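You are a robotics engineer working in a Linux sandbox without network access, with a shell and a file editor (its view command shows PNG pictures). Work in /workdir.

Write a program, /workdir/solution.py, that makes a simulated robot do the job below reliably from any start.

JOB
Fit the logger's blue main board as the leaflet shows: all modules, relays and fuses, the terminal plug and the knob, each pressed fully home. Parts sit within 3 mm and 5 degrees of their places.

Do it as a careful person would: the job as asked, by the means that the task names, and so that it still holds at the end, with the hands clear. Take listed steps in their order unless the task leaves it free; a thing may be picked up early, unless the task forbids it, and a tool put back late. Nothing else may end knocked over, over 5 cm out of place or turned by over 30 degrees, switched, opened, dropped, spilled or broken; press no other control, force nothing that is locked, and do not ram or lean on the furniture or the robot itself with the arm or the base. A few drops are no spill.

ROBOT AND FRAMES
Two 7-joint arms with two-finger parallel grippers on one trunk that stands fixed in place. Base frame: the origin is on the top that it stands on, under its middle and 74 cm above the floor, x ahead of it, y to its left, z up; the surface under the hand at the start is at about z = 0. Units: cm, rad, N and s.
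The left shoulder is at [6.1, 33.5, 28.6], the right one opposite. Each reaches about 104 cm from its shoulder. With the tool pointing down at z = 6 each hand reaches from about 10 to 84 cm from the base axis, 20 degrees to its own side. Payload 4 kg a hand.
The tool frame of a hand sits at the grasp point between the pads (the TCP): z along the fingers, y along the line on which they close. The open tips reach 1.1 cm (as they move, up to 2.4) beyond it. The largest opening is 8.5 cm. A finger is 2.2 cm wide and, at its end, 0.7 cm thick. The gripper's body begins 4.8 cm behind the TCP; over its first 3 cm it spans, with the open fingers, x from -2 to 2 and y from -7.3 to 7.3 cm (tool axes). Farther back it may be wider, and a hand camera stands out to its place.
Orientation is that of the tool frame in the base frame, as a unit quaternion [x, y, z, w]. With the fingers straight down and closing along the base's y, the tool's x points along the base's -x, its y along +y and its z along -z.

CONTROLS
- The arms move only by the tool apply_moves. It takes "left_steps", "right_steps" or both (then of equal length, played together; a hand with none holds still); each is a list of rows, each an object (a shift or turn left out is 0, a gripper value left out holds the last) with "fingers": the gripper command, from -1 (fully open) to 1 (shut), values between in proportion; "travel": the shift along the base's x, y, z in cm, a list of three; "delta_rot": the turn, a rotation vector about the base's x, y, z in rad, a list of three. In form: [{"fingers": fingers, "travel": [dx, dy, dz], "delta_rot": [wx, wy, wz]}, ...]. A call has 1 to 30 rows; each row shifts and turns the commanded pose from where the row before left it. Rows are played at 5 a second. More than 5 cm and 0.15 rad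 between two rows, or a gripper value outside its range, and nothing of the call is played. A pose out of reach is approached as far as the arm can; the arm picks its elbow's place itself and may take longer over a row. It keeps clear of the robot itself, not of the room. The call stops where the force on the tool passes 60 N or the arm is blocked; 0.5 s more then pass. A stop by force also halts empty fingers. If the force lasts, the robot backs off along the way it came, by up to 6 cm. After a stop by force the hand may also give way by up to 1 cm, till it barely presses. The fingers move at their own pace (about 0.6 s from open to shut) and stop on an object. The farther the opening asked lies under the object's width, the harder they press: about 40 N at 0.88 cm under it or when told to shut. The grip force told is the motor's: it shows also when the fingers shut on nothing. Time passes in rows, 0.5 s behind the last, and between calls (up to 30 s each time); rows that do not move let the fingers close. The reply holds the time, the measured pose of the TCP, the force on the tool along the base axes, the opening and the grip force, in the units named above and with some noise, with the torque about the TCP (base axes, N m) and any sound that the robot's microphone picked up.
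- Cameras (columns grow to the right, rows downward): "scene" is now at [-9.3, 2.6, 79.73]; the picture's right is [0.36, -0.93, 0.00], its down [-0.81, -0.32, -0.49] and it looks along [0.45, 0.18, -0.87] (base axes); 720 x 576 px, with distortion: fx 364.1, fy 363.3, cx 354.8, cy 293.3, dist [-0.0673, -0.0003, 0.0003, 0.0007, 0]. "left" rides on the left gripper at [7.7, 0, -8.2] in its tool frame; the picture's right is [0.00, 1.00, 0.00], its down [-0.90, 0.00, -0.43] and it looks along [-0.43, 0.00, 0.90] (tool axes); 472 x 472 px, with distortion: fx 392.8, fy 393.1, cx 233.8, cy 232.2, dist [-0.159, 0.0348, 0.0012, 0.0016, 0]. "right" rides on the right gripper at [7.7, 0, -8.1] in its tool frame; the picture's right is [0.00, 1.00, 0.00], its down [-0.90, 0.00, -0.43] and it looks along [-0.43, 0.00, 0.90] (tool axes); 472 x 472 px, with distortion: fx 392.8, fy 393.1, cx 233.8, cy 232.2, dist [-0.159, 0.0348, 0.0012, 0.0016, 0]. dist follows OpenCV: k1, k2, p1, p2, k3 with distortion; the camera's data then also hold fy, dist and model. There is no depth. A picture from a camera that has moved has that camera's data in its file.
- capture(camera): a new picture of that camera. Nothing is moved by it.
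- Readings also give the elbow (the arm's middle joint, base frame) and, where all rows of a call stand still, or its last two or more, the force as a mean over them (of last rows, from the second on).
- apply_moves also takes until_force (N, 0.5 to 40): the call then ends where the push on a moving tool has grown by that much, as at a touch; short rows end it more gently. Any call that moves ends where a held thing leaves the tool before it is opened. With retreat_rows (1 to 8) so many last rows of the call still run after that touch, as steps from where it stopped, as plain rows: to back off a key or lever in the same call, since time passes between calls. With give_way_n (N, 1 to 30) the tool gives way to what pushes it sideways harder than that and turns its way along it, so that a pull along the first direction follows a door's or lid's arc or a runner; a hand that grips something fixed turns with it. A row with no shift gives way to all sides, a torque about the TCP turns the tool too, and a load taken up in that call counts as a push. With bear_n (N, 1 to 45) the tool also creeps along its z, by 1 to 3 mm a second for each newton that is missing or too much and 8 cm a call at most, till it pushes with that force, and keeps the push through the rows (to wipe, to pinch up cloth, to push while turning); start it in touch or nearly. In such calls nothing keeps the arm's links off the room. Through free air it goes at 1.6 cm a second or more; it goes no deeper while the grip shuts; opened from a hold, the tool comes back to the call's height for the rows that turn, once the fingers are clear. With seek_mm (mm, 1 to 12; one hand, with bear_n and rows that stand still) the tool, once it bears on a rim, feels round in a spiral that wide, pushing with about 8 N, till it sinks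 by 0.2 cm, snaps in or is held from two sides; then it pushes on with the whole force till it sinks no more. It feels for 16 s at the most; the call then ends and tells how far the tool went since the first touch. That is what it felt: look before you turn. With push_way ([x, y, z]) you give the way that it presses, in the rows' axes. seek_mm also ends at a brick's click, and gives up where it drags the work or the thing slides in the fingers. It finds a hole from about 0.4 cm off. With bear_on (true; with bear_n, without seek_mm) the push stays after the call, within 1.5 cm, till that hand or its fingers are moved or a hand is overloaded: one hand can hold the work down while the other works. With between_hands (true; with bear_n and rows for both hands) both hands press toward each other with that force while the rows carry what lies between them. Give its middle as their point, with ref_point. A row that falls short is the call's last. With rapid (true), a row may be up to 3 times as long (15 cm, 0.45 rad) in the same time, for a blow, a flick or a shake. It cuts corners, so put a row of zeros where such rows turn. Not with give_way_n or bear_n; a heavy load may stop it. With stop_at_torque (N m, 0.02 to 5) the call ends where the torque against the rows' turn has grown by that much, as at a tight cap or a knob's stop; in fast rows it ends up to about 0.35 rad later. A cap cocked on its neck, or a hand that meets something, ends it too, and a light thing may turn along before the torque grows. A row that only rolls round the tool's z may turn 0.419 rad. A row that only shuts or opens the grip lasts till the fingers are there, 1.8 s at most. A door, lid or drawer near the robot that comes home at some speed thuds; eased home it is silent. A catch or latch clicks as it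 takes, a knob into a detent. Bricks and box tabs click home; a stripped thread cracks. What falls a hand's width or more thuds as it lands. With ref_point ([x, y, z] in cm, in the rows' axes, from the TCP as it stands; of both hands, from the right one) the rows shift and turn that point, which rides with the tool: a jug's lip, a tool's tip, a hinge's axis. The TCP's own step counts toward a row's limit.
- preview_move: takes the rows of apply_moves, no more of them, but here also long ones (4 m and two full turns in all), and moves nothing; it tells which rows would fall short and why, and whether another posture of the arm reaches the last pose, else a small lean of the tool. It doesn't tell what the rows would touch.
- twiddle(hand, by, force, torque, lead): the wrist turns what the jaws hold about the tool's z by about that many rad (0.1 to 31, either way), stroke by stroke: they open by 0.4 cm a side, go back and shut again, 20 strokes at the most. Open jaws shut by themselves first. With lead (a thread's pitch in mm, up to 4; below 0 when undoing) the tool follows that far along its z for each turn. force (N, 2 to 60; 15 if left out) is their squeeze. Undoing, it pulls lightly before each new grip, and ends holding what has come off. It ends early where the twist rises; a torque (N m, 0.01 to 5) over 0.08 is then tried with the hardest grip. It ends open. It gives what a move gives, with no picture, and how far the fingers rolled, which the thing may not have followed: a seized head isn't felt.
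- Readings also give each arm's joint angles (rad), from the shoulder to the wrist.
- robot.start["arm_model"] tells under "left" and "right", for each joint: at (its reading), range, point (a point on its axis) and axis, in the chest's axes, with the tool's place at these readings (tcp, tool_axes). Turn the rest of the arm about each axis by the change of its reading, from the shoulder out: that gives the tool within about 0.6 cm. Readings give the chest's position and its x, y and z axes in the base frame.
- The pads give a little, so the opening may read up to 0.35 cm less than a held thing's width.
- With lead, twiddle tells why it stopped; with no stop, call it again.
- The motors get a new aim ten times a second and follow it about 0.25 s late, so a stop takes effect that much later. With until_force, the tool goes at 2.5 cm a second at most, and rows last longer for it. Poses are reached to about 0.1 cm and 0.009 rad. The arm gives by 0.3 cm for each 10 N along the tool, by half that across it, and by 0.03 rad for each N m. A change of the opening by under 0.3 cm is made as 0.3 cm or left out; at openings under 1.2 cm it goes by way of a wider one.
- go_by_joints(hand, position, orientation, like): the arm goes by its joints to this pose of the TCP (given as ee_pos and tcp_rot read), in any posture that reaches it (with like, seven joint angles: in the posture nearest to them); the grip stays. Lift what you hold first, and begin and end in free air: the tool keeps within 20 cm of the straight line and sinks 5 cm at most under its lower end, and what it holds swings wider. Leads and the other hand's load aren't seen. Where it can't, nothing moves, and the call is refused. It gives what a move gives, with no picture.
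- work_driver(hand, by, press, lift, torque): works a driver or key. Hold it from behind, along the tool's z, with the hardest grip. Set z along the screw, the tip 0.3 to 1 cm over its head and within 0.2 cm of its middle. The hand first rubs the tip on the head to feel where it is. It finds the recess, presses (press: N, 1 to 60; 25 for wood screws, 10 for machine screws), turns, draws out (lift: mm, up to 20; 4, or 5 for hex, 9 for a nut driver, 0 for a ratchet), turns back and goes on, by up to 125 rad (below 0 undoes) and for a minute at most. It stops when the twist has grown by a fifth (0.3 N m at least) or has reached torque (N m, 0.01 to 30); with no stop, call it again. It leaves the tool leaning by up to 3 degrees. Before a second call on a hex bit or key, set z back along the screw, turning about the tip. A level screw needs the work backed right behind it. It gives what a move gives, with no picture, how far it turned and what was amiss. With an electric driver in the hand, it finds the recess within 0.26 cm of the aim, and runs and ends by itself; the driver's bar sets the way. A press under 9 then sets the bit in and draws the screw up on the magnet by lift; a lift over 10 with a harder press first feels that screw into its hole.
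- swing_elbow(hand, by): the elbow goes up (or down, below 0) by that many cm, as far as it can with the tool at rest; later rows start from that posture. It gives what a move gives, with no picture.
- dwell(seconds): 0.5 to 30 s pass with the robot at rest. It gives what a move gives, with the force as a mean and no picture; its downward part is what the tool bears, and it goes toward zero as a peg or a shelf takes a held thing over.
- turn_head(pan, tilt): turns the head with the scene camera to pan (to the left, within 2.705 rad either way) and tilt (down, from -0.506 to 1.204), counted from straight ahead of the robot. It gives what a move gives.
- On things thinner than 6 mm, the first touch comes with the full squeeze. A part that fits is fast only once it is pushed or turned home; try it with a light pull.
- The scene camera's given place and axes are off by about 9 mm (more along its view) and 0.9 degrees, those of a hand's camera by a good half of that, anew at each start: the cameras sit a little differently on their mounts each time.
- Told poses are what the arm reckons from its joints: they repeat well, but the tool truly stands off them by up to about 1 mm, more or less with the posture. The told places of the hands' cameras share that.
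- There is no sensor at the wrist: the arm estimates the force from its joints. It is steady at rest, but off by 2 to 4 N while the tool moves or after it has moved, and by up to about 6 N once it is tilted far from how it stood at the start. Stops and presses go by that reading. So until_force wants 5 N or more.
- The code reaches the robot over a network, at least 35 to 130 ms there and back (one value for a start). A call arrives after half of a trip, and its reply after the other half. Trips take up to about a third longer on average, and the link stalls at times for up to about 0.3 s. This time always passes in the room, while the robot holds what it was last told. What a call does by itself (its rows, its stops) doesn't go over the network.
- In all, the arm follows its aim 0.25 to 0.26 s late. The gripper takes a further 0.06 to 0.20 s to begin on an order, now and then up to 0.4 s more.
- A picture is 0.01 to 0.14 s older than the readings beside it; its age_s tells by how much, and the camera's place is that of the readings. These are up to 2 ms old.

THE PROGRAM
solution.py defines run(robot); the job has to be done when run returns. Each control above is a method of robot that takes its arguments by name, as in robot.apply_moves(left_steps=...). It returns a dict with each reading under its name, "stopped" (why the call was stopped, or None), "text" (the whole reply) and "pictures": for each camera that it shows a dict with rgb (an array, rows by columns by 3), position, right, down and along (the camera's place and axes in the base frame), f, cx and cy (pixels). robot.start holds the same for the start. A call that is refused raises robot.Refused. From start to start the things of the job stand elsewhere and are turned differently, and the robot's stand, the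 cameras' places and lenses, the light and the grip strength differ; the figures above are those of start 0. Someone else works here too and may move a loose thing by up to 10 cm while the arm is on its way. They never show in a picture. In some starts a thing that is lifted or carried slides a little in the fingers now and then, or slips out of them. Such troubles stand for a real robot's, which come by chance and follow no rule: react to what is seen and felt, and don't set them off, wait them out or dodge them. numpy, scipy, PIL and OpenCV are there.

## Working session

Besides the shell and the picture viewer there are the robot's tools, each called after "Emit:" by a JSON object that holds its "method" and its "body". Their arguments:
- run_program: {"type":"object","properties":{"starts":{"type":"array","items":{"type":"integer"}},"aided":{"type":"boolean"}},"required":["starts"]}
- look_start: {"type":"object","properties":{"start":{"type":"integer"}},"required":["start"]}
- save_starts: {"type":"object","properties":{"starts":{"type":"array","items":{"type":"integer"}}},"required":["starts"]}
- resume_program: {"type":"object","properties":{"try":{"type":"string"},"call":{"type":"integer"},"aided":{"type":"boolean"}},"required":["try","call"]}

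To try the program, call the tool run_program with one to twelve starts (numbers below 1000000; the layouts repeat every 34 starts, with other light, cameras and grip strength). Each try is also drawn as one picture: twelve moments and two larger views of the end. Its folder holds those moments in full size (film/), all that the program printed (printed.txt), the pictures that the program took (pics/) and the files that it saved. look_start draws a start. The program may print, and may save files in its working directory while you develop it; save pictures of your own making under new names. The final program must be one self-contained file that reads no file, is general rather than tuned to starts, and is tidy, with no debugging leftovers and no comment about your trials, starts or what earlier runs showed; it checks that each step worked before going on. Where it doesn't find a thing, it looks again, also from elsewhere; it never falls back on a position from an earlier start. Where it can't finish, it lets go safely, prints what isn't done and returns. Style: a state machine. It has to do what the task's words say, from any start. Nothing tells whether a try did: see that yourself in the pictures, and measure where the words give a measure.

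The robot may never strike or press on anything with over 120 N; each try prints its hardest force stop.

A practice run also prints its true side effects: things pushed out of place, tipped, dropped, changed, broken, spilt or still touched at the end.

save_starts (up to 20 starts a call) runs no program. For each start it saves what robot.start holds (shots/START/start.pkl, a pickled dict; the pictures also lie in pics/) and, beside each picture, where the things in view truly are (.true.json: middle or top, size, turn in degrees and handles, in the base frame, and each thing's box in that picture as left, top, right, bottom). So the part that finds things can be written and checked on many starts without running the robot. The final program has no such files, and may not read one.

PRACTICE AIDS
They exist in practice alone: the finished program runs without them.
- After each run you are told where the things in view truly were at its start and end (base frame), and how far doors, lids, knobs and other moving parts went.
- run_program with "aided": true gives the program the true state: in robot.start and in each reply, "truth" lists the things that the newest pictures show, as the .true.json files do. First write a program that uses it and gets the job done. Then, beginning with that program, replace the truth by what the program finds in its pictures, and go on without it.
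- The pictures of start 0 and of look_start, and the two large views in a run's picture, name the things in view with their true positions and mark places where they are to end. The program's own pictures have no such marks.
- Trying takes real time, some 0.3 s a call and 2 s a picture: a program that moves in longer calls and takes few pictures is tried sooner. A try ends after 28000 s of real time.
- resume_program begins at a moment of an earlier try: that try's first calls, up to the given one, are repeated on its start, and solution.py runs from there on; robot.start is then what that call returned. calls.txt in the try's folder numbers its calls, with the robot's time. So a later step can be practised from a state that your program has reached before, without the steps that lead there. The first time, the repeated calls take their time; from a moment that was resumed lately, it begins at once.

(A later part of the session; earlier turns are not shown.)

```bash
cd /workdir && cat src/65_moves* src/70_job*
```

```text
# ---------------------------------------------------------------------------- moving and looking

CARRYING_FLOOR, EMPTY_FLOOR, UNSEEN_FLOOR = 5.0, 9.0, 30.0


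@dataclass
class Hold:
    """A part in a hand: its pose in the tool frame, and its model as the hand's camera saw it when it was gripped."""
    hand: str
    part: Thing
    width: float
    offset: np.ndarray
    model: Model


def pinched(offset, grip):
    """A part's pose in the tool frame once the pads have centred it and turned it flat between them."""
    planned = inverse(grip)
    step = difference(offset, planned, planned[:3, 3])
    return nudge(step * (1, 0, 1, 0, 1, 0), planned[:3, 3]) @ planned


def view_poses(point, distance, slants):
    """Camera poses that look at a point from these angles off the vertical, from all sides and with all rolls."""
    ways = [level(side) * np.sin(slant) + EZ * np.cos(slant) for slant in slants
            for side in (np.arange(12) * np.pi / 6 if slant else [0])]
    return np.array([pose(lifting(way).T @ turn(EZ * roll) @ turn(EX * np.pi), point + distance * way)
                     for way in ways for roll in EIGHTHS])


def sameness(pictures, point):
    """The cost of camera poses that would show a point from the same side as earlier pictures do."""
    sides = np.reshape([unit(picture.eye - point) for picture in pictures], (-1, 3))
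    return lambda cameras: 8 * np.maximum(unit(cameras[:, :3, 3] - point) @ sides.T - 0.6, 0).sum(1)


class Mover:
    """Moves the arms through what is known of the world; one works while the other is parked."""

    def __init__(self, rig, world):
        self.rig, self.world, self.rests, self.hold = rig, world, {}, None

    def choose_rests(self):
        for hand in HANDS:
            rest = parked(Space(self.rig.chains[hand], self.world.obstacles(), np.empty((0, 4))))
            self.rests[hand] = self.rig.posture(hand) if rest is None else rest

    def space(self, hand, without=None, other_posture=None):
        other = OTHER[hand]
        balls = arm_balls(self.rig.chains[other], self.rests[other] if other_posture is None else other_posture)
        return Space(self.rig.chains[hand], self.world.obstacles(without), balls)

    def planner(self, kind, without=None, **options):
        return Planner(kind, {hand: self.space(hand, without) for hand in HANDS},
                       {hand: self.rig.posture(hand) for hand in HANDS}, self.world.table, **options)

    def holds(self, hand):
        return self.hold is not None and self.hold.hand == hand

    def held_place(self):
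        return self.rig.tool(self.hold.hand) @ self.hold.offset

    def check_hold(self):
        if self.rig.width(self.hold.hand) < 0.4 * self.hold.width:
            raise Dropped("the fingers are empty")

    def shape(self, hand, margin, width=None):
        load = [self.hold.part.kind.model.solid.moved(self.hold.offset)] if self.holds(hand) else []
        return Boxes.join([hand_boxes(width or self.rig.width(hand), margin), *load])

    def is_parked(self, hand):
        return self.rig.stands_as(hand, self.rests[hand])

    def route(self, hand, goal, floor=EMPTY_FLOOR):
        """Waypoints to a posture, kept low if the hand holds a part; or None."""
        space = self.space(hand, other_posture=self.rig.posture(OTHER[hand]))
        bands = [(CARRYING_FLOOR, 13), (CARRYING_FLOOR, np.inf)] if self.holds(hand) else [(floor, np.inf)]
        for band in bands:
            waypoints = Router(space, self.shape(hand, 0.2), self.rig.posture(hand), goal, *band).route()
            if waypoints:
                return waypoints
        return None

    def follow(self, hand, waypoints):
        for waypoint in waypoints:
            for q in between(self.rig.posture(hand), waypoint, 1.0)[1:]:
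                self.rig.take_posture(hand, q)
                if self.holds(hand):
                    self.check_hold()

    def park(self, *hands, floor=EMPTY_FLOOR):
        for hand in (*hands, *hands):
            if not self.is_parked(hand):
                self.follow(hand, self.route(hand, self.rests[hand], floor) or [])
        if not all(self.is_parked(hand) for hand in hands):
            raise Setback("no route to park an arm")

    def travel(self, hand, goal):
        self.park(OTHER[hand])
        waypoints = self.route(hand, goal)
        if waypoints is None:
            raise Setback("no route for the arm")
        self.follow(hand, waypoints)

    def reach(self, options, width, without=None, margin=1.5, onward=0.0):
        """Goes to the cheapest of several (cost, hand, tool pose) with room for an opening and to sink onward."""
        spaces, found = {hand: self.space(hand, without) for hand in HANDS}, []
        for cost, hand, tool in sorted(options, key=lambda option: option[0]):
            if len(found) >= 40 or (len(found) >= 4 and cost > min(found)[0] - 0.5):
                break
            tools, shape = [tool, raised(tool, -onward)][:1 + (onward > 0)], self.shape(hand, margin, max(width, self.rig.width(hand)))
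            if spaces[hand].hand_gap(tools, shape).min() > 0:
                q, strain = spaces[hand].postures(tools, shape)
                strain += 0.35 * np.abs(q - self.rig.posture(hand)).max(1) + 0.6 * (not self.is_parked(OTHER[hand]))
                found += [(cost + strain.min(), hand, q[strain.argmin()].tolist())] if len(q) else []
        for _, hand, q in sorted(found)[:3]:
            self.park(OTHER[hand])
            waypoints = self.route(hand, np.array(q))
            if waypoints:
                self.follow(hand, waypoints)
                self.rig.open(hand, width)
                return hand
        raise Unreachable("no posture for the hand")

    def look(self, point, distance, slants, rate=None, hands=HANDS, without=None):
        """A hand's picture of a point with a free line of sight; rate gives the cost of each camera pose."""
        cameras = np.vstack([view_poses(point, distance * farther, slants) for farther in (1.0, 1.35)])
        costs = np.repeat((0.0, 1.5), len(cameras) // 2) + (rate(cameras) if rate else 0)
        around = self.world.obstacles(without)
        around = around[around.distance(point)[0] > 0.3]
        costs += 6 * (around.entry(point, cameras[:, :3, 3] - point).min(1) < 1)
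        options = []
        for hand in hands:
            tools = cameras @ inverse(self.rig.cameras[hand] @ self.rig.mounts[hand])
            high = hand_boxes(FULL_OPENING, 0).bottoms(tools) > 4.3
            options += [(cost + 1 + tool[2, 2], hand, tool) for cost, tool in zip(costs[high], tools[high])]
        return self.rig.picture(self.reach(options, FULL_OPENING))
# ---------------------------------------------------------------------------- the job

PATIENCE = 14       # setbacks allowed for each step
CLOSE, FAR = 17.0, 30.0     # how far a hand camera stays from what it measures, and from what it looks for
CLEAR_LEAD = 1.0    # the lead over its double that tells which way round a part lies
FEELING, SEATING, PRESSING = 7.0, 20.0, 34.0    # forces
SPOTS = [np.zeros(3), *(0.22 * level(k * np.pi / 3) for k in (0, 3, 1, 4, 2, 5))]     # round a socket's middle
ROUGH_BOARD = looseness(np.eye(4), (1.0, 1.0, 1.0), (0.03, 0.03, 0.1))
FLAT_BOARD = looseness(np.eye(4), (3.0, 3.0, 0.02), (0.0005, 0.0005, 0.2))
KNOWN_BOARD = looseness(np.eye(4), (0.02, 0.02, 0.02), (0.0005, 0.0005, 0.0005))


class Job:
    """The state machine: each state does one stage of the job, checks it and returns the next state."""

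    def __init__(self, robot):
        self.rig, self.world = Rig(robot), World()
        self.mover = Mover(self.rig, self.world)
        self.pan = robot.start["head pan, tilt"][0]
        self.step = self.part = self.move = self.trouble = None
        self.setbacks = self.moves = self.fumbles = self.misses = 0
        self.banned, self.duds, self.pressed, self.reviewed = set(), [], False, False

    def run(self):
        state = self.survey
        while state is not None:
            try:
                state = state()
            except Setback as setback:
                self.setbacks, self.trouble = self.setbacks + 1, setback
                state = self.after_setback(state)

    def after_setback(self, state):
        if isinstance(self.trouble, Dropped) and self.mover.hold:
            for reach, worth in ((5, 0.3), (12, 0.03), (22, 0.005)):
                self.world.hint(self.mover.held_place()[:3, 3], reach, worth)
            self.mover.hold = None
        if self.setbacks > PATIENCE:
            return self.finish
        return state if self.step is None else self.recover

    @property
    def kind(self):
        return KINDS[STEPS[self.step][0]]

    # -------------------------------------------------------------- getting to know the table

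    def scan(self):
        """Head pictures to both sides and, last, of the middle."""
        pictures = []
        for side in (-0.8, 0.8, 0.0):
            self.rig.turn_head(self.pan + side)
            pictures.append(self.rig.picture("scene"))
        return pictures

    def place_room(self, pictures):
        world = self.world
        world.table, world.leaflet = Table(pictures), None
        sighting = next(filter(None, map(world.place_board, pictures[::-1])), None)
        if sighting:
            world.place_leaflet(pictures[-1])
        world.walls = world.table.walls(world.leaflet)
        return sighting

    def survey(self):
        """Finds table, board and leaflet with the head camera and parks the arms."""
        sighting = self.place_room(self.scan())
        self.mover.choose_rests()
        self.mover.park(*HANDS, floor=UNSEEN_FLOOR)
        if not sighting:
            raise Setback("the main board is not to be seen")
        self.pan = heading(self.world.board[:3, 3] - HEAD[:3])
        if not self.place_room(self.scan()) or self.world.leaflet is None:
            raise Setback("the main board or the leaflet is not to be seen")
        return self.calibrate

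    def calibrate_hand(self, hand):
        rig, world, tried, pictures, fits = self.rig, self.world, [], [], []

        def novelty(cameras):
            turns = [np.einsum("nij,ij->n", cameras[:, :3, :3], picture.pose[:3, :3]) for picture in tried]
            return sum(4 * np.exp(trace - 3) for trace in turns)

        for _ in range(7):
            picture = self.mover.look(world.board[:3, 3] + 2.5 * EZ, 27, (0.55,) if pictures else (0, 0.3, 0.55),
                                      novelty, (hand,))
            tried.append(picture)
            view = Evidence(picture, world.seen(picture))
            sighting = search([view], BOARD_KIND, world.board[:3, 3] + DECK * EZ, ROUGH_BOARD, 0.7)
            if sighting.fit.support > 0.5:
                pictures.append(picture)
                fits.append(sighting.fit)
                rig.mounts[hand], world.board = calibrate(pictures, fits, flattened(sighting.place), FLAT_BOARD)
            if len(fits) == 4:
                break
        misses = [difference(picture.told @ rig.mounts[hand] @ inverse(picture.pose) @ fit.place, world.board,
                             world.board[:3, 3])[:3] for picture, fit in zip(pictures, fits)]
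        if len(fits) < 4 or np.abs(misses).max() > 0.3:
            raise Setback(f"the {hand} camera's pictures of the board do not agree")

    def calibrate(self):
        """Works out from pictures of the board how each camera sits on its mount."""
        rig, world = self.rig, self.world
        for hand in HANDS:
            self.calibrate_hand(hand)
        self.mover.park(*HANDS)
        pictures, board = self.scan(), world.board
        sighting = search([Evidence(pictures[-1], world.seen(pictures[-1]))], BOARD_KIND, board[:3, 3] + DECK * EZ,
                          ROUGH_BOARD)
        rig.mounts["scene"] = calibrate(pictures[-1:], [sighting.fit], board, KNOWN_BOARD)[0]
        for picture in pictures:
            picture.pose = picture.told @ rig.mounts["scene"]
        world.place_leaflet(pictures[-1], 0)
        world.table, world.leaflet_margin = Table(pictures), 1.5
        world.walls = world.table.walls(world.leaflet)
        world.note_spots(pictures)
        return self.take_stock

    def look_at(self, spot):
        """Notes what lies round a spot of the table; returns the picture, unless no hand gets there."""
        try:
            picture = self.mover.look(spot + EZ, FAR, (0, 0.35, 0.7), lambda cameras: 3 * (1 + cameras[:, 2, 2]))
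        except Unreachable:
            self.world.tick_off(spot)
            return None
        self.world.observe(picture)
        self.world.tick_off(spot, picture)
        return picture

    def take_stock(self):
        """Looks at all that stands out from the mat."""
        while self.world.missing() and (spot := self.world.best_spot(1.5)) is not None:
            self.look_at(spot)
        return self.next_step

    def review_room(self, picture):
        """Follows the board and the leaflet if they have been moved; tells whether the board shows in its old place."""
        world, before = self.world, self.world.board
        bare = picture.behind(*(thing.solid for thing in world.things()[1:]))
        fit = fit_pose([bare], BOARD, before, ON_TABLE, (3, 2, 2))
        shift = np.linalg.norm(difference(fit.place, before, before[:3, 3]) * (1, 1, 1, 0, 0, 10))
        unmoved = fit.support > 0.45 and fit.count > 40 and shift < 0.4
        if not unmoved:
            sighting = world.place_board(picture)
            if sighting and (sighting.fit.support < 0.45 or sighting.fit.count < max(300, fit.count)):
                world.board = before
        world.place_leaflet(picture)
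        return unmoved

    def overlook(self):
        """Parks the arms and notes with the head camera what has changed."""
        self.mover.park(*HANDS)
        picture = self.rig.picture("scene")
        self.review_room(picture)
        self.world.note_changes(picture)
        return self.find

    # -------------------------------------------------------------- one step of the leaflet

    def next_step(self):
        """Takes up the first step that isn't done."""
        self.step = next((step for step in range(len(STEPS)) if step not in self.world.fitted), None)
        self.setbacks = self.moves = self.fumbles = self.misses = 0
        self.banned, self.duds, self.world.changes = set(), [], []
        return self.final_check if self.step is None else self.overlook

    def look_round(self, least, anywhere):
        """Looks at one spot after another until it sees the part, or something that may be the part."""
        world, kind = self.world, self.kind
        while not world.of_kind(kind) and (spot := world.best_spot(least)) is not None:
            picture = self.look_at(spot)
            if picture is not None and not world.of_kind(kind):
                points = [point for point in world.suspects(picture, kind, anywhere)
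                          if all(np.linalg.norm(point - dud) > 2.5 for dud in self.duds)]
< truncated lines 312-320 >
..., part.where != "table"))
                return self.inspect
            self.mover.park(*HANDS)
            world.note_spots(self.scan())
            world.hint(world.board[:3, 3], 10, 0.01)
        self.duds = []
        raise Setback("it is nowhere to be seen")

    def inspect(self):
        """Measures the part in close pictures until it is clear how it lies and which way round."""
        world, part, pictures = self.world, self.part, []

        def rate(cameras):
            cost = sameness(pictures, part.middle)(cameras)
            if part.kind.double is None or part.lead > CLEAR_LEAD:
                return cost
            telling = np.repeat([telling_apart(part.kind, part.place, eye) for eye in cameras[::8, :3, 3]], 8)
            return cost + 3 * (1 - telling / telling.max())

        def look(*arguments):
            pictures.append(self.mover.look(part.middle, *arguments, without=part))
            if world.on_board(part.middle):
                world.register(pictures[-1])

        look(CLOSE + 3, (0, 0.3, 0.6), lambda cameras: 3 + 3 * cameras[:, 2, 2])
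        world.observe(pictures[0], None if part.where == "table" else part)
        if part not in world.loose:
            raise Setback("it is no longer where it was")
        for _ in range(3):
            look(CLOSE, (0.5, 0.8, 1.1), rate)
            sighting, lead = world.measure(part, pictures)
            if sighting.score < LIKELY or lead > CLEAR_LEAD:
                break
        if sighting.score < LIKELY:
            self.duds.append(part.middle)
            world.forget(part)
            world.hint(part.middle, 11, 0.02)
            raise Setback("it can't be made out")
        part.place, part.lead = sighting.place, min(lead, 2 * CLEAR_LEAD)
        world.settle(part, self.step, pictures)
        return self.press if part.where == "board" else self.plan

    def plan(self):
        """Chooses the next move of the part."""
        world, part = self.world, self.part
        self.review_room(self.rig.picture("scene"))
        self.move, self.moves, start = None, self.moves + 1, Station(part.place, part.where)
        if self.moves > 2 * PATIENCE:
            raise Setback("it does not come to lie so that it can be fitted")
        if self.fumbles % 3 < 2:
            self.move = self.mover.planner(part.kind, part, banned=self.banned).plan(start, world.goals(self.step))
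        if self.move is None:
            rough = list(rough_clasps(part.kind.model, part.place))
            self.move = self.mover.planner(part.kind, part, rough=rough).tumble(start)
        self.fumbles += 1
        if self.move is None:
            self.banned = set()
            raise Setback("there is no way to take it")
        return self.approach

    def standoff(self, station, grip):
        """The tool pose from which the hand has a free way to the part at a station."""
        tool = self.mover.planner(self.kind, self.part).passage(self.move.hand, station, grip, self.move.width, SLACK)
        if tool is None:
            raise Setback("there is no room for the fingers")
        return tool

    def approach(self):
        """Checks from above that the part is still there, and brings the open fingers down round it."""
        rig, world, part, move, hand = self.rig, self.world, self.part, self.move, self.move.hand
        rig.open(hand, move.width + GAPE)
        self.mover.travel(hand, move.postures[0])
        picture = rig.picture(hand)
        self.banned.add(move.key)
        if not world.confirm(part, picture):
            raise Setback("it doesn't show where it was measured")
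        world.observe(picture, part)
        rig.glide(hand, self.standoff(Station(part.place, part.where), move.grip))
        if rig.sink(hand, part.place @ move.grip, 10) > 0.3:
            raise Setback("the fingers met something on their way to the part")
        return self.pick

    def pick(self):
        """Grips the part, notes how it looks in the fingers and lifts it."""
        rig, world, part, move, hand = self.rig, self.world, self.part, self.move, self.move.hand
        rig.open(hand, 0)
        tool = rig.tool(hand)
        expected = tool @ pinched(inverse(tool) @ part.place, move.grip)
        fit, model = fit_gripped(world.masked(rig.picture(hand), part), self.kind.model, tool, expected)
        as_planned = -0.4 < rig.width(hand) - move.width < 0.25 and fit.support > 0.35
        if not (as_planned or move.rough and rig.width(hand) > 0.15):
            rig.open(hand, move.width + GAPE)
            raise Setback("the fingers did not close on the part as planned")
        self.mover.hold = Hold(hand, part, rig.width(hand), inverse(tool) @ fit.place, model)
        world.forget(part)
        if rig.rise(hand, STANDOFF):
            raise Setback("the part would not lift")
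        self.banned.discard(move.key)
        self.fumbles = 0
        return self.carry

    def measure_hold(self):
        """Follows the part in the fingers; returns the picture with the part blanked out."""
        hold = self.mover.hold
        self.mover.check_hold()
        picture, tool = self.rig.picture(hold.hand), self.rig.tool(hold.hand)
        fit = fit_held(self.world.masked(picture), hold.model, tool, tool @ hold.offset)
        if fit.support > 0.4:
            hold.offset = inverse(tool) @ fit.place
        elif self.move.end.where == "board":
            raise Setback("the part is not in the fingers as it should be")
        return picture.behind(self.kind.model.solid.grown(0.1).moved(fit.place))

    def carry(self):
        """Takes the part to above its next station."""
        self.mover.travel(self.move.hand, self.move.postures[1])
        return self.line_up if self.move.end.where == "board" else self.set_down

    def let_go(self, station):
        """Opens the fingers and draws the hand back; the part is then at the station."""
        rig, mover, hand = self.rig, self.mover, self.move.hand
        place, grip = mover.held_place(), inverse(mover.hold.offset)
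        clear = mover.planner(self.kind).passage(hand, Station(place, station.where), grip, self.move.width, SLACK)
        self.part = Thing(self.kind, station.place, station.where, True, mover.hold.part.lead)
        self.world.loose.append(self.part)
        mover.hold, self.pressed = None, False
        rig.open(hand, self.move.width + GAPE)
        rig.glide(hand, raised(rig.aims[hand], STANDOFF) if clear is None else clear, 1.0)

    def set_down(self):
        """Lowers the part till it touches the table."""
        rig, mover, world, move, hand = self.rig, self.mover, self.world, self.move, self.move.hand
        world.observe(self.measure_hold().behind(self.kind.model.hull.grown(0.5).moved(mover.held_place())))
        grip = inverse(mover.hold.offset)
        self.standoff(move.end, move.grip)
        if rig.sink(hand, raised(move.end.place @ grip, 0.3), 8) < 0.15:
            rig.rise(hand, -0.8, 0.06, until_force=5)
        rig.ease_off(hand)
        if mover.shape(hand, 0).moved(rig.tool(hand)).bottom() > 0.9:
            world.note_obstacle(mover.held_place()[:3, 3])
            raise Setback("something is under the part")
        self.let_go(move.end)
        return self.inspect

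    def sight_socket(self):
        """Measures the held part and its socket in one picture; tells whether the board shows in it."""
        end, shown = self.move.end, self.world.sight_board(self.measure_hold())
        if shown is not None:
            end.place = shown @ end.socket
        self.standoff(end, inverse(self.mover.hold.offset))
        return shown is not None

    def steer(self, depth, aside=(0, 0, 0), step=0.8, **options):
        """Sends the held part to a depth below the rim of its socket."""
        place = raised(self.move.end.place @ pose(place=aside), self.kind.lead - depth)
        return self.rig.glide(self.move.hand, place @ inverse(self.mover.hold.offset), step, **options)

    def in_socket(self):
        """Where the held part is: across its socket, and below the rim."""
        x, y, z = (inverse(self.move.end.place) @ self.mover.held_place())[:3, 3]
        return np.array([x, y, 0.0]), self.kind.lead - z

    def line_up(self):
        """Brings the part over its socket and measures both again from there."""
        if self.in_socket()[1] > -2:
            self.rig.rise(self.move.hand, self.in_socket()[1] + 1.2)
        if not self.sight_socket() and not self.review_room(self.rig.picture("scene")):
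            raise Setback("the board doesn't show where it was")
        if self.steer(-0.8, until_force=10):
            raise Setback("something is in the way over the socket")
        self.sight_socket()
        self.steer(-0.35, until_force=FEELING)
        self.rig.snapped = False
        return self.insert

    def push(self, aside):
        """Pushes the held part down at a spot of its socket; tells whether it has gone in."""
        rig, lead = self.rig, self.kind.lead
        for force in (SEATING, 1.4 * SEATING):
            self.steer(lead + force * GIVE, aside, 0.1, until_force=force)
            if rig.snapped:
                return True
            if self.in_socket()[1] > 0.3 * lead:
                self.measure_hold()
            aside, depth = self.in_socket()
            if depth > lead + 0.3:
                raise Setback("the part has passed by its socket")
            if depth < 0.3 * lead or np.linalg.norm(aside) > 0.35:
                return False
        return True

    def insert(self):
        """Pushes the part into its socket; after a miss it lines up anew and also tries the spots round the middle."""
        end, again = self.move.end, self.misses % 2
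        for index, aside in enumerate(SPOTS if again else SPOTS[:1]):
            if index:
                self.rig.rise(self.move.hand, self.in_socket()[1] + 0.3)
                self.steer(-0.3, aside)
            if self.push(aside):
                self.rig.ease_off(self.move.hand)
                self.let_go(end)
                return self.verify
        self.misses += 1
        if not again:
            return self.line_up
        self.banned.add(self.move.key)
        self.mover.hold.part.lead = -CLEAR_LEAD * (self.misses % 4 == 0)
        raise Setback("the part does not go into its socket")

    def press(self):
        """Pushes the part home from above with the shut fingers."""
        rig, model = self.rig, self.kind.model
        top = self.world.seat(self.step) @ pose(place=(self.kind.clasps[0].frame[0, 3], 0, model.high[2]))
        tools = [(3 * abs(lean) + (quarter % 2 == 0), top @ pose(turn(EZ * quarter * np.pi / 2) @ turn(EY * lean)
                                                                @ FINGERS_DOWN) @ pose(place=-EZ * tip_reach(0)))
                 for quarter in range(4) for lean in (0, -0.3, 0.3)]
        hand = self.mover.reach([(cost, hand, raised(tool, 4)) for cost, tool in tools for hand in HANDS],
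                                0, self.part, 0.1, 3.6)
        rig.snapped, self.pressed = False, True
        rig.rise(hand, -3.0, until_force=10)
        rig.rise(hand, -1.3 - PRESSING * GIVE, 0.1, until_force=PRESSING)
        rig.rise(hand, 5.0)
        return self.verify

    def verify(self):
        """Measures how the part sits on the board; it is home once it is down and has snapped or been pressed."""
        world, pictures, middle = self.world, [], carry(self.world.seat(self.step), self.kind.model.middle)
        while len(pictures) < 2:
            picture = self.mover.look(middle, CLOSE, (0.75, 0.95), sameness(pictures, middle), without=self.part)
            pictures.append(picture)
            if not world.register(picture):
                continue
            height = world.height_over_seat(self.step, picture, self.part)
            if height is not None and height < 0.2 and (self.rig.snapped or self.pressed):
                world.forget(self.part)
                world.fitted.add(self.step)
                return self.next_step
            if height is not None and height < self.kind.lead - 0.25 and not self.pressed:
                return self.press
        raise Setback("the part is not home")

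    # -------------------------------------------------------------- setbacks and the end

    def back_off(self):
        """Raises each hand that is low over the table."""
        for hand in HANDS:
            tool = self.rig.tool(hand)
            height = self.mover.shape(hand, 0).moved(tool).bottom()
            if height < 7:
                self.rig.glide(hand, raised(tool, 7.5 - height), 1.0)

    def recover(self):
        """Gets clear, lays down a part that is still held and starts the step anew."""
        mover, hold = self.mover, self.mover.hold
        self.back_off()
        if hold is None:
            return self.overlook
        self.review_room(self.rig.picture("scene"))
        mover.check_hold()
        self.move = mover.planner(self.kind).set_aside(hold.hand, mover.held_place(), inverse(hold.offset), hold.width)
        if self.move is None:
            raise Setback("there is no place to lay the part down")
        return self.carry

    def final_check(self):
        """Looks over the whole board from two sides and presses again what doesn't show as home."""
        world, pictures = self.world, []
        doubtful, middle = set(world.fitted), world.board[:3, 3] + 3 * EZ
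        while doubtful and len(pictures) < 4 and not self.reviewed:
            picture = self.mover.look(middle, 22, (0.55, 0.75), sameness(pictures, middle))
            pictures.append(picture)
            world.register(picture)
            heights = {step: world.height_over_seat(step, picture) for step in doubtful}
            doubtful = {step for step, height in heights.items() if height is None or height > 0.22}
        if self.reviewed or not doubtful:
            return self.finish
        self.reviewed = True
        world.fitted -= doubtful
        world.loose += [Thing(KINDS[STEPS[step][0]], world.seat(step), "board", True, CLEAR_LEAD) for step in doubtful]
        return self.next_step

    def finish(self):
        """Lets go, takes the hands away and tells what is left undone."""
        rig, mover = self.rig, self.mover
        try:
            if mover.hold:
                hand = mover.hold.hand
                rig.sink(hand, raised(rig.tool(hand), -mover.shape(hand, 0).moved(rig.tool(hand)).bottom()), FEELING)
                mover.hold = None
                rig.open(hand, min(rig.width(hand) + GAPE, FULL_OPENING))
            self.back_off()
            mover.park(*HANDS)
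        except Setback as setback:
            print(f"The arms could not be parked: {setback}.")
        undone = [name for step, (name, _, _) in enumerate(STEPS) if step not in self.world.fitted]
        print(f"Not fitted: {', '.join(undone)} ({self.trouble})." if undone else "All parts are fitted.")


def run(robot):
    Job(robot).run()
```

```bash
cd /workdir && cat src/30_vision* 
```

```text
# ---------------------------------------------------------------------------- pictures and edge fitting

class Picture:
    """A picture with its camera; blind (boxes) and limbs (balls) hide what lies behind them."""

    def __init__(self, data, mount=np.eye(4), gain=None, blind=Boxes(), limbs=()):
        axes = Rotation.from_matrix(np.array([data["right"], data["down"], data["along"]]).T).as_matrix()
        self.told = pose(axes, data["position"])
        self.pose = self.told @ mount
        self.focal = np.array([data["f"], data.get("fy", data["f"])])
        self.centre = np.array([data["cx"], data["cy"]])
        self.lens = np.array(data.get("dist", np.zeros(5)), float)
        self.blind, self.limbs = blind, limbs
        rgb = np.asarray(data["rgb"], np.float32)
        self.size = np.array(rgb.shape[1::-1])
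        self.gain = self.balance(rgb, gain)
        self.rgb = rgb * self.gain
        self.smooth = cv2.GaussianBlur(self.rgb, (0, 0), 0.6)

    @staticmethod
    def balance(rgb, before):
        """Gains that give the mat its standard colour."""
        small = cv2.resize(rgb, None, fx=0.25, fy=0.25, interpolation=cv2.INTER_AREA).reshape(-1, 3) + 1
        green_red, green_blue = small[:, 1] / small[:, 0], small[:, 1] / small[:, 2]
        mat = (green_red > 1.15) & (green_red < 2.0) & (green_blue > 1.1) & (green_blue < 2.0) & (small[:, 1] > 35)
        if before is not None and mat.mean() < 0.12:
            return before
        return PALETTE[0] / np.median(small[mat] if mat.any() else small, axis=0)

    def behind(self, *boxes):
        """The same picture with more of it hidden."""
        other = copy.copy(self)
        other.blind = Boxes.join([self.blind, *boxes])
        return other

    @property
    def eye(self):
        return self.pose[:3, 3]

    def project(self, points):
        local = (points - self.eye) @ self.pose[:3, :3]
        x, y = np.moveaxis(local[..., :2] / np.maximum(local[..., 2:], 0.5), -1, 0).clip(-1.5, 1.5)
        k1, k2, p1, p2, k3 = self.lens
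        r = x * x + y * y
        radial = 1 + r * (k1 + r * (k2 + r * k3))
        bent = np.stack([x * radial + 2 * p1 * x * y + p2 * (r + 2 * x * x),
                         y * radial + 2 * p2 * x * y + p1 * (r + 2 * y * y)], -1)
        return np.where(local[..., 2:] > 0.5, bent * self.focal + self.centre, -1e3)

    def rays(self, pixels):
        bent = ((np.reshape(pixels, (-1, 1, 2)) - self.centre) / self.focal).astype(np.float64)
        if not len(bent):
            return np.empty((0, 3))
        flat = cv2.undistortPointsIter(bent, np.eye(3), self.lens, None, None, (cv2.TERM_CRITERIA_COUNT, 12, 0))
        return np.c_[flat[:, 0], np.ones(len(flat))] @ self.pose[:3, :3].T

    def on_plane(self, pixels, height=0.0):
        rays = self.rays(pixels)
        return self.eye + rays * ((height - self.eye[2]) / np.minimum(rays[:, 2:], -1e-3))

    def inside(self, pixels, border=0):
        return ((pixels >= border) & (pixels <= self.size - 1 - border)).all(-1)

    def scale(self, point):
        """Pixels per cm at a point."""
        return self.focal[0] / np.linalg.norm(point - self.eye)

    def shows(self, points, border=4):
        points = np.reshape(points, (-1, 3))
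        hidden = self.blind.entry(self.eye, points - self.eye).min(1, initial=np.inf) < 1
        return self.inside(self.project(points), border) & ~hidden

    def sample(self, pixels, image=None):
        """Values at a two-dimensional array of pixel places."""
        return cv2.remap(self.smooth if image is None else image, pixels.astype(np.float32), None,
                         cv2.INTER_CUBIC, borderMode=cv2.BORDER_REPLICATE)


def first_hits(boxes, eye, rays):
    """The box that each ray meets first (-1 for none) and the normal of the face there."""
    entry = boxes.entry(eye, rays)
    index = entry.argmin(1)
    depth = entry[np.arange(len(rays)), index]
    hit = np.isfinite(depth)
    spot = eye + rays * np.where(hit, depth, 0)[:, None] - boxes.middle[index]
    local = np.einsum("ni,nij->nj", spot, boxes.axes[index])
    face = (np.abs(local) - boxes.half[index]).argmax(1)
    rows = np.arange(len(rays))
    normal = boxes.axes[index, :, face] * np.sign(local[rows, face])[:, None]
    return np.where(hit, index, -1), normal


def shaded(model, index, normal, backdrop):
    """The colours of a model's faces under light from above; index -1 stands for the backdrop."""
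    paints = np.r_[model.paints, PAINTS.index(backdrop or "mat")]
    return PALETTE[paints[index]] * np.where(index < 0, 1, 0.5 + 0.5 * normal[:, 2].clip(-0.3, 1))[:, None]


@dataclass
class Edges:
    """Edge points of a model, and how far across each the picture shows its edge."""
    points: np.ndarray
    slope: np.ndarray
    offset: np.ndarray
    weight: np.ndarray
    index: np.ndarray


def measure_edges(picture, model, place, reach, backdrop="mat"):
    """Looks for the model's visible edges within reach (pixels) of where its place puts them."""
    points = carry(place, model.points)
    boxes = model.boxes.moved(place)
    index = np.nonzero(picture.shows(points, reach + 3))[0]
    index = index[boxes.grown(-0.003).entry(picture.eye, points[index] - picture.eye).min(1) > 1]
    points = points[index]
    pixels = picture.project(points)
    jacobian = (picture.project(points[:, None] + 0.01 * np.eye(3)) - pixels[:, None]) / 0.01
    along = np.einsum("ni,nij->nj", model.ways[index] @ place[:3, :3].T, jacobian)
    keep = np.linalg.norm(along, axis=1) > 0.3 * picture.scale(carry(place, model.middle))
    along = unit(along)
    across = along[:, ::-1] * (1, -1)

    (box_a, normal_a), (box_b, normal_b) = (first_hits(boxes, picture.eye, picture.rays(pixels + side * across))
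                                            for side in (-1.0, 1.0))
    expected = shaded(model, box_b, normal_b, backdrop) - shaded(model, box_a, normal_a, backdrop)
    outline = (box_a < 0) != (box_b < 0)
    contrast = np.linalg.norm(expected, axis=1) > 30
    keep &= contrast | outline | ((box_a >= 0) & ((normal_a * normal_b).sum(1) < 0.6))
    if not keep.any():
        return Edges(np.empty((0, 3)), np.empty((0, 3)), np.empty(0), np.empty(0), index[keep])
    known = (contrast & ~(outline & (backdrop is None)))[keep]
    pixels = pixels + model.shifts[index, None] * across
    pixels, along, across, expected = pixels[keep], along[keep], across[keep], unit(expected[keep])

    steps = np.arange(-reach - 1, reach + 1.01, 0.5)
    line = pixels[:, None] + steps[:, None] * across[:, None]
    profile = sum(picture.sample(line + shift * along[:, None]) for shift in (-1.0, 0.0, 1.0)) / 3
    change = profile[:, 2:] - profile[:, :-2]
    size = np.linalg.norm(change, axis=2)
    agreement = np.einsum("nsc,nc->ns", change, expected) / np.maximum(size, 1e-3)
    liking = np.where(known[:, None], np.clip(0.45 + agreement, 0.05, 1), 0.8)
    merit = np.minimum(size, 12 + 0.15 * size) * liking * np.exp(-(steps[1:-1] / reach) ** 2)
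    peaks = (size[:, 1:-1] >= size[:, :-2]) & (size[:, 1:-1] > size[:, 2:])
    best = np.where(peaks, merit[:, 1:-1], 0).argmax(1) + 1
    rows = np.arange(len(best))
    before, top, after = (size[rows, best + k] for k in (-1, 0, 1))
    offset = steps[best + 1] + 0.25 * (after - before) / np.maximum(2 * top - before - after, 1e-3)
    weight = peaks[rows, best - 1] * np.clip((top - 2.5) / 8, 0, 1) * liking[rows, best]
    weight *= np.where(contrast[keep] | outline[keep], 1, 0.4)
    slope = np.einsum("nij,nj->ni", jacobian[keep], across)
    return Edges(points[keep], slope, np.where(weight > 0, offset, 0), weight, index[keep])


@dataclass
class Fit:
    """A fitted pose; support is the share of the looked-for edge points that lie on an edge."""
    place: np.ndarray
    information: np.ndarray
    support: float
    count: int


def looseness(frame, shifts, turns):
    """The information matrix of a pose known to within these shifts and turns along a frame's axes."""
    axes = np.kron(np.eye(2), frame[:3, :3])
    return axes @ np.diag(np.r_[shifts, turns] ** -2.0) @ axes.T


def fit_pose(pictures, model, place, prior, reaches=(5, 3, 2, 2), backdrop="mat", anchor=None):
    """Moves a model onto its edges in the pictures; prior ties it to the anchor (else to where it began)."""
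    anchor = place if anchor is None else anchor
    for reach in reaches:
        middle = carry(place, model.middle)
        found = [measure_edges(picture, model, place, reach, backdrop) for picture in pictures]
        points, slope, offset, weight = (np.concatenate([getattr(edges, name) for edges in found])
                                         for name in ("points", "slope", "offset", "weight"))
        rows = np.c_[slope, np.cross(points - middle, slope)]
        strayed, step = difference(place, anchor, middle), np.zeros(6)
        for width in reach * np.array([1.0, 0.6, 0.35, 0.25, 0.25]):
            trust = weight / (1 + ((offset - rows @ step) / width) ** 2) ** 2
            information = rows.T @ (rows * trust[:, None])
            step = np.linalg.solve(information + prior, rows.T @ (offset * trust) - prior @ strayed)
        place = nudge(step, middle) @ place
    on_edge = (np.abs(offset - rows @ step) < 0.8) & (weight > 0.1)
    return Fit(place, information, on_edge.sum() / max(len(on_edge), 1), int(on_edge.sum()))


def calibrate(pictures, fits, board, board_prior):
    """The mount of a camera and the pose of the board that agree best with its fits in the pictures."""
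    mount, anchor = np.eye(4), board
    mount_prior = looseness(np.eye(4), (0.8, 0.8, 1.5), (0.015, 0.015, 0.015))
    arm_noise = np.diag(np.r_[0.05, 0.05, 0.05, 0.002, 0.002, 0.002] ** 2)
    middle = carry(board, BOARD.middle)
    for _ in range(3):
        normal = np.block([[mount_prior, np.zeros((6, 6))], [np.zeros((6, 6)), board_prior]])
        pull = normal @ np.r_[difference(np.eye(4), mount), difference(anchor, board, middle)]
        for picture, fit in zip(pictures, fits):
            camera = picture.told @ mount
            rows = np.c_[np.kron(np.eye(2), camera[:3, :3]), -np.eye(6)]
            rows[:3, 3:6] = np.cross(camera[:3, :3].T, middle - camera[:3, 3]).T
            weight = np.linalg.inv(np.linalg.inv(fit.information + np.eye(6)) + arm_noise)
            normal += rows.T @ weight @ rows
            pull += rows.T @ weight @ difference(board, camera @ inverse(picture.pose) @ fit.place, middle)
        step = np.linalg.solve(normal, pull)
        mount, board = mount @ nudge(step[:6]), nudge(step[6:], middle) @ board
    return mount, board
```

```bash
cd /workdir && cat src/35_search*
```

```text
# ---------------------------------------------------------------------------- finding things by colour and shape

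CODE_LOW, CODE_STEP, CODE_SHAPE = np.array([-1.7, -1.9, 2.0]), np.array([0.045, 0.045, 0.125]), (84, 80, 32)
TELLING = 3.0
BOX_RIM = np.array([p for p in itertools.product((-1, -0.5, 0, 0.5, 1), repeat=3) if np.sum(np.abs(p) == 1) >= 2])


def colour_codes(rgb):
    """Cells of a table over two hues and the brightness."""
    red, green, blue = np.moveaxis(np.maximum(rgb, 0) + 8, -1, 0)
    place = np.log(np.stack([red / green, blue / green, (red + green + blue) / 3], -1))
    cells = np.rint((place - CODE_LOW) / CODE_STEP).astype(int)
    return np.ravel_multi_index(tuple(np.moveaxis(cells, -1, 0)), CODE_SHAPE, mode="clip")


@lru_cache(None)
def misfit_table(paint):
    """How badly each colour suits a paint that may lie in shade, catch light from the mat or shine."""
    if PAINTS[paint] == "mat":
        looks = [(0.5, 1.5, [0], [0], 0.0), (0.25, 2.0, [0, 6], [0, 0.5], 0.7), (0.04, 0.25, [0], [0, 0.5, 1], 2.0)]
    else:
        brightest = 2.3 if PAINTS[paint] == "steel" else 1.35
        looks = [(0.3, brightest, [0, 5, 10], [0, 0.5], 0.0), (0.1, 2.3, [0, 10, 20, 35], [0, 0.5, 1], 1.5)]
    mirrored = PALETTE[PAINTS.index("board")] if PAINTS[paint] == "mirror" else PALETTE[paint]
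    colours = np.unique(np.linspace(PALETTE[paint], mirrored, 20), axis=0)
    table = np.full(CODE_SHAPE, 6.0, np.float32)
    for darkest, brightest, hazes, tints, rarity in looks:
        free = np.ones(CODE_SHAPE, bool)
        shades = np.geomspace(darkest, brightest, 60)[:, None, None] * colours
        for haze, tint in itertools.product(hazes, tints):
            free.flat[colour_codes(shades * (1 - tint * np.array([0.16, 0, 0.18])) + haze)] = False
        table = np.minimum(table, 0.5 * distance_transform_edt(free, 0.5) ** 2 + rarity)
    return table.astype(np.float32).ravel()


def paint_boxes(image, picture, boxes, values):
    """Draws boxes in their order."""
    rims = boxes.middle[:, None] + (BOX_RIM * boxes.half[:, None]) @ boxes.axes.transpose(0, 2, 1)
    for pixels, value in zip(picture.project(rims), np.broadcast_to(values, len(boxes))):
        pixels = pixels[pixels[:, 0] > -999]
        if len(pixels) > 2:
            cv2.fillConvexPoly(image, cv2.convexHull(np.rint(pixels * 8).astype(np.int32)), int(value), shift=3)


def paint_balls(image, picture, balls, value):
    for ball in balls:
        way = ball[:3] - picture.eye
        if np.linalg.norm(way) > 1.05 * ball[3] and unit(way) @ picture.pose[:3, 2] > 0.2:
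            ring = np.array([level(angle) for angle in np.arange(12) * np.pi / 6]) @ lifting(unit(way))
            pixels = picture.project(ball[:3] + ring * ball[3] * 1.1)
            cv2.fillConvexPoly(image, cv2.convexHull(np.rint(pixels[pixels[:, 0] > -999]).astype(np.int32)), value)


def lookup(picture, image, points):
    """An image's values where points show in the picture, and 0 for points outside it."""
    pixels = np.rint(picture.project(points)).astype(int)
    column, row = np.moveaxis(np.clip(pixels, 0, picture.size - 1), -1, 0)
    return image[row, column] * picture.inside(pixels)


def widened(mask, pixels):
    return cv2.dilate(mask.astype(np.uint8), np.ones((2 * int(pixels) + 1,) * 2, np.uint8)) > 0


class Evidence:
    """Pixel by pixel, how much better a paint explains a picture than the mat and the known things do."""

    def __init__(self, picture, seen, known=()):
        self.picture, self.seen, self.codes, self.maps = picture, seen, colour_codes(picture.smooth), {}
        labels = np.zeros(seen.shape, np.uint8)
        if known:
            boxes = Boxes.join(thing.kind.model.boxes.moved(thing.place) for thing in known)
            paints = np.concatenate([thing.kind.model.paints for thing in known])
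            order = np.argsort(boxes.corners()[:, :, 2].max(1), kind="stable")
            paint_boxes(labels, picture, boxes[order], paints[order])
        self.backdrop = np.full(seen.shape, 6.0, np.float32)
        for paint in np.unique(labels):
            there = widened(labels == paint, 2 + 0.15 * picture.scale(picture.on_plane(picture.centre)[0]))
            self.backdrop[there] = np.minimum(self.backdrop[there], misfit_table(paint)[self.codes[there]])
        self.strange = np.clip(self.backdrop - 2.5, 0, TELLING) * seen

    def of(self, paint):
        if paint not in self.maps:
            self.maps[paint] = np.clip(self.backdrop - misfit_table(paint)[self.codes], -TELLING, TELLING) * self.seen
        return self.maps[paint]

    def of_any(self, paints):
        return np.max([self.of(paint) for paint in paints], axis=0).clip(0)

    def seeds(self, kind, height, count, least=0.5):
        """Where the colours of a kind gather: points at a height."""
        picture = self.picture
        blur = 0.3 * kind.model.radius * picture.scale(picture.on_plane(picture.centre, height)[0])
        heat = cv2.GaussianBlur(self.of_any(kind.telling), (0, 0), max(blur, 1.0))
        for _ in range(count):
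            _, top, _, pixel = cv2.minMaxLoc(heat)
            if top < least:
                return
            cv2.circle(heat, pixel, int(3.5 * blur) + 2, 0, -1)
            yield picture.on_plane(np.array(pixel, float), height)[0]

    def judge(self, kind, place):
        """The evidence that a thing at this place explains (cm2), and how well it fills its outline and no more."""
        model, picture = kind.model, self.picture
        middle = carry(place, model.middle)
        scale = picture.scale(middle)
        reach = 1.3 * (model.radius + 0.7) * scale
        step = max(1, int(reach / 45))
        steps = np.arange(-reach, reach, step)
        pixels = np.rint(picture.project(middle) + np.stack(np.meshgrid(steps, steps), -1)).astype(int)
        entry = model.boxes.moved(place).entry(picture.eye, picture.rays(pixels))
        inside = np.isfinite(entry.min(1)).reshape(pixels.shape[:2])
        paints = model.paints[entry.argmin(1)].reshape(inside.shape)
        at = tuple(np.moveaxis(np.clip(pixels, 0, picture.size - 1)[..., ::-1], -1, 0))
        seen = picture.inside(pixels) & self.seen[at]
        if not (inside & seen).any():
            return Verdict(0.0, -1.0, 0.0)
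        gain = sum(self.of(paint)[at][inside & seen & (paints == paint)].sum() for paint in np.unique(model.paints))
        ring = widened(inside, 0.6 * scale / step + 2) & ~widened(inside, 0.15 * scale / step + 1)
        spill = np.where(seen, self.strange[at], 0.5)[ring].mean()
        return Verdict(gain * (step / scale) ** 2, (gain / (inside & seen).sum() - 2 * spill) / TELLING,
                       seen[inside].mean())


@dataclass
class Verdict:
    gain: float
    quality: float
    in_view: float


class Patch:
    """The evidence round a point on a coarse grid, against which a model is tried in many rotations."""

    def __init__(self, evidence, model, point, cells, slack):
        self.picture, self.model, self.point = evidence.picture, model, point
        self.step = max(1.0, model.radius * self.picture.scale(point) / cells)
        self.centre, self.paints = self.picture.project(point), np.unique(model.paints)
        self.rays = self.picture.rays(self.grid(int(1.25 * cells)))
        self.shifts = self.grid(slack).reshape(-1, 2)
        area, side = self.grid(int(1.25 * cells) + slack).astype(np.float32), 2 * int(1.25 * cells) + 1
        maps = np.stack([cv2.remap(cv2.blur(evidence.of(paint), (int(self.step / 2) * 2 + 1,) * 2), area, None,
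                                   cv2.INTER_LINEAR) for paint in self.paints], -1)
        self.windows = np.lib.stride_tricks.sliding_window_view(maps, (side, side), (0, 1)).reshape(len(self.shifts), -1)

    def grid(self, count):
        steps = np.arange(-count, count + 1) * self.step
        return self.centre + np.stack(np.meshgrid(steps, steps), -1)

    def match(self, rotations):
        """For each rotation the best score and the ray on which the model's middle then lies."""
        stencils = []
        for rotation in rotations:
            entry = self.model.boxes.moved(self.model.placed(rotation, self.point)).entry(self.picture.eye, self.rays)
            paints = np.where(np.isfinite(entry.min(1)), self.model.paints[entry.argmin(1)], -1)
            stencils.append((paints == self.paints[:, None]).ravel())
        scores = np.array(stencils, np.float32) @ self.windows.T * (self.step / self.picture.scale(self.point)) ** 2
        return scores.max(1), unit(self.picture.rays(self.shifts[scores.argmax(1)]))


def crossing(eyes, rays):
    """The point nearest to several lines of sight."""
    across = np.eye(3) - rays[:, :, None] * rays[:, None]
    return np.linalg.solve(across.sum(0), np.einsum("nij,nj->i", across, eyes))


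def guesses(views, model, ups, point, count):
    """Likely poses near a point: lying on the table if there is one view, anywhere if there are more."""
    eyes = np.array([view.picture.eye for view in views])

    def best(patches, rotations):
        scores, rays = zip(*(patch.match(rotations) for patch in patches))
        scores, rays = np.sum(scores, 0), np.array(rays)
        for index in np.argsort(-scores):
            if len(views) > 1:
                yield model.placed(rotations[index], crossing(eyes, rays[:, index]))
            else:
                height, ray = carry(model.laid(rotations[index], 0, 0), model.middle)[2], rays[0, index]
                yield model.laid(rotations[index], *(eyes[0] + ray * (height - eyes[0, 2]) / ray[2])[:2])

    rotations = [turn(EZ * yaw) @ lifting(up) for up in ups for yaw in np.arange(20) * np.pi / 10]
    chosen = []
    for place in best([Patch(view, model, point, 11, 9) for view in views], rotations):
        if all(np.trace(place[:3, :3] @ other[:3, :3].T) < 2.7 for other in chosen):
            chosen.append(place)
        if len(chosen) == count:
            break
    axes = np.eye(3) if len(views) > 1 else [EZ]
    for place in chosen:
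        for angle in (0.13, 0.08, 0.04) if len(views) > 1 else (0.11, 0.04):
            patches = [Patch(view, model, carry(place, model.middle), 18, 4) for view in views]
            place = next(best(patches, [turn(np.dot(signs, axes) * angle) @ place[:3, :3]
                                        for signs in itertools.product((0, -1, 1), repeat=len(axes))]))
        yield place


ON_TABLE = looseness(np.eye(4), (0.5, 0.5, 0.01), (0.001, 0.001, 0.2))
ANYWHERE = looseness(np.eye(4), (0.4, 0.4, 0.4), (0.2, 0.2, 0.2))
ALL_SIDES = np.array([level(2.4 * k) * np.sqrt(1 - z * z) + z * EZ for k, z in enumerate(np.linspace(-0.98, 0.98, 50))])


@dataclass
class Sighting:
    kind: Kind
    fit: Fit
    gain: float
    quality: float

    @property
    def place(self):
        return self.fit.place

    @property
    def merit(self):
        return self.gain * (0.5 + self.fit.support)

    @property
    def score(self):
        """How well colours and edges agree with the model, up to 1."""
        return min((self.quality + self.fit.support) / 2, self.quality + 0.25)


def examine(views, kind, place, prior, reach=0.25, backdrop="mat"):
    """Fits a kind of thing near a place and judges the outcome."""
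    pictures = [view.picture for view in views]
    widest = max(3.0, reach * pictures[0].scale(place[:3, 3]))
    fit = fit_pose(pictures, kind.model, place, prior, (widest, 0.6 * widest + 0.8, 2.5, 2), backdrop)
    verdicts = [view.judge(kind, fit.place) for view in views]
    whole = max(verdict.in_view for verdict in verdicts) > 0.6
    quality = np.average([verdict.quality for verdict in verdicts], weights=[v.in_view + 1e-6 for v in verdicts])
    return Sighting(kind, fit, sum(verdict.gain for verdict in verdicts), quality if whole else -1.0)


def search(views, kind, point, prior, reach=0.25):
    """The best sighting of a kind near a point, resting on the table (one view) or in any pose (more views)."""
    ups, count = (kind.sides, 4) if len(views) == 1 else ([*kind.sides, *ALL_SIDES], 6)
    found = [examine(views, kind, place, prior, reach) for place in guesses(views, kind.model, ups, point, count)]
    return max(found, key=lambda seen: seen.merit)


def fit_gripped(picture, model, tool, place):
    """Fits a part that the pads have just closed on; returns its pose and the model as this picture shows it."""
    prior = looseness(tool, (0.03, 0.1, 0.03), (0.02, 0.003, 0.02))
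    prior[2, 2] += 0.02 ** -2
    fit = fit_pose([picture], model, place, prior, (7, 5, 3, 2), None)
    return fit, model.as_seen(measure_edges(picture, model, fit.place, 3, None))


def fit_held(picture, model, tool, place):
    """Follows a part between the pads: where it was, unless the picture agrees clearly better with a slide."""
    def fit(start, spread, swing, reaches):
        return fit_pose([picture], model, start, looseness(tool, (spread, 0.1, spread), (0.01, swing, 0.01)), reaches, None)

    near = fit(place, 0.015, 0.003, (5, 3, 2))
    if near.support > 0.85 or len(model.points) < 40:
        return near
    middle = carry(place, model.middle)
    across = np.cross(unit(middle - picture.eye), tool[:3, 1])
    starts = [nudge(np.r_[across * shift, tool[:3, 1] * swing], middle) @ place
              for shift in np.linspace(-0.8, 0.8, 9) for swing in (-0.15, 0, 0.15)]
    rough = sorted((fit(start, 0.2, 0.05, (5, 3)) for start in starts), key=lambda found: -found.count)
    far = max((fit(found.place, 0.2, 0.05, (3, 2, 2)) for found in rough[:4]), key=lambda found: found.count)
    return far if far.support > max(near.support + 0.15, 0.55) and far.count > near.count else near


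def differing(model, places, eye, cells=48):
    """Points round a model, the area that each stands for, and the paints seen there for each of its places."""
    middle = carry(places[0], model.middle)
    steps = np.linspace(-model.radius, model.radius, cells)
    points = middle + np.stack(np.meshgrid(steps, steps, [0]), -1).reshape(-1, 3) @ lifting(unit(eye - middle))
    entries = [model.boxes.moved(place).entry(eye, points - eye) for place in places]
    paints = [np.where(np.isfinite(entry.min(1)), model.paints[entry.argmin(1)], -1) for entry in entries]
    return points, (steps[1] - steps[0]) ** 2, paints


def telling_apart(kind, place, eye):
    """How different a thing and its double look from a point."""
    _, area, (own, other) = differing(kind.model, (place, place @ kind.double), eye)
    return area * np.linalg.norm(PALETTE[own.clip(0)] - PALETTE[other.clip(0)], axis=1).clip(0, 120).sum() / 120


def preference(view, kind, place):
    """How much better a view's colours suit a place than its double, where the two differ (cm2)."""
    picture = view.picture
    points, area, paints = differing(kind.model, (place, place @ kind.double), picture.eye, 120)
    telling = (paints[0] != paints[1]) & lookup(picture, view.seen, points) & picture.shows(points)
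    codes, backdrop = (lookup(picture, image, points[telling]) for image in (view.codes, view.backdrop))
    misfits = [np.array([misfit_table(paint)[code] if paint >= 0 else behind
                         for paint, code, behind in zip(shown[telling], codes, backdrop)]) for shown in paints]
    return area * np.clip(misfits[1] - misfits[0], -TELLING, TELLING).sum()


def solder_preference(view, kind, place):
    """The same for the upright display, from the lengths of its two rows of solder dots."""
    picture, (spacing, long, short), total = view.picture, KEYS["display"], 0.0
    along = np.arange(-3.3, 3.3, 0.04)
    zones = [np.abs(along) < short / 2 - 0.1, np.abs(np.abs(along) - (long + short) / 4) < (long - short) / 4 - 0.12,
             np.abs(along) > long / 2 + 0.25]
    for side in (1, -1):
        points = carry(place, [[(x, side * spacing + y, CARD_TOP + 0.03) for x in along] for y in (0, -0.07, 0.07)])
        free = kind.model.boxes.moved(place).entry(picture.eye, points[0] - picture.eye).min(1) > 1
        if (free & picture.shows(points[0])).mean() > 0.95:
            red = picture.sample(picture.project(points))[..., 0].max(0)
            dotted, doubtful, bare = (red[zone].mean() for zone in zones)
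            total += side * np.clip(doubtful - (dotted + bare) / 2, -abs(dotted - bare), abs(dotted - bare)) / 6
    return total


def lead_over_double(views, kind, place, double):
    """How much better the views suit a fitted place than its double, which is fitted too; 1 is a clear lead."""
    judge = solder_preference if kind is KINDS["display"] and place[2, 2] > 0.8 else preference
    return sum(judge(view, kind, place) - judge(view, kind, double) for view in views) / 2
```

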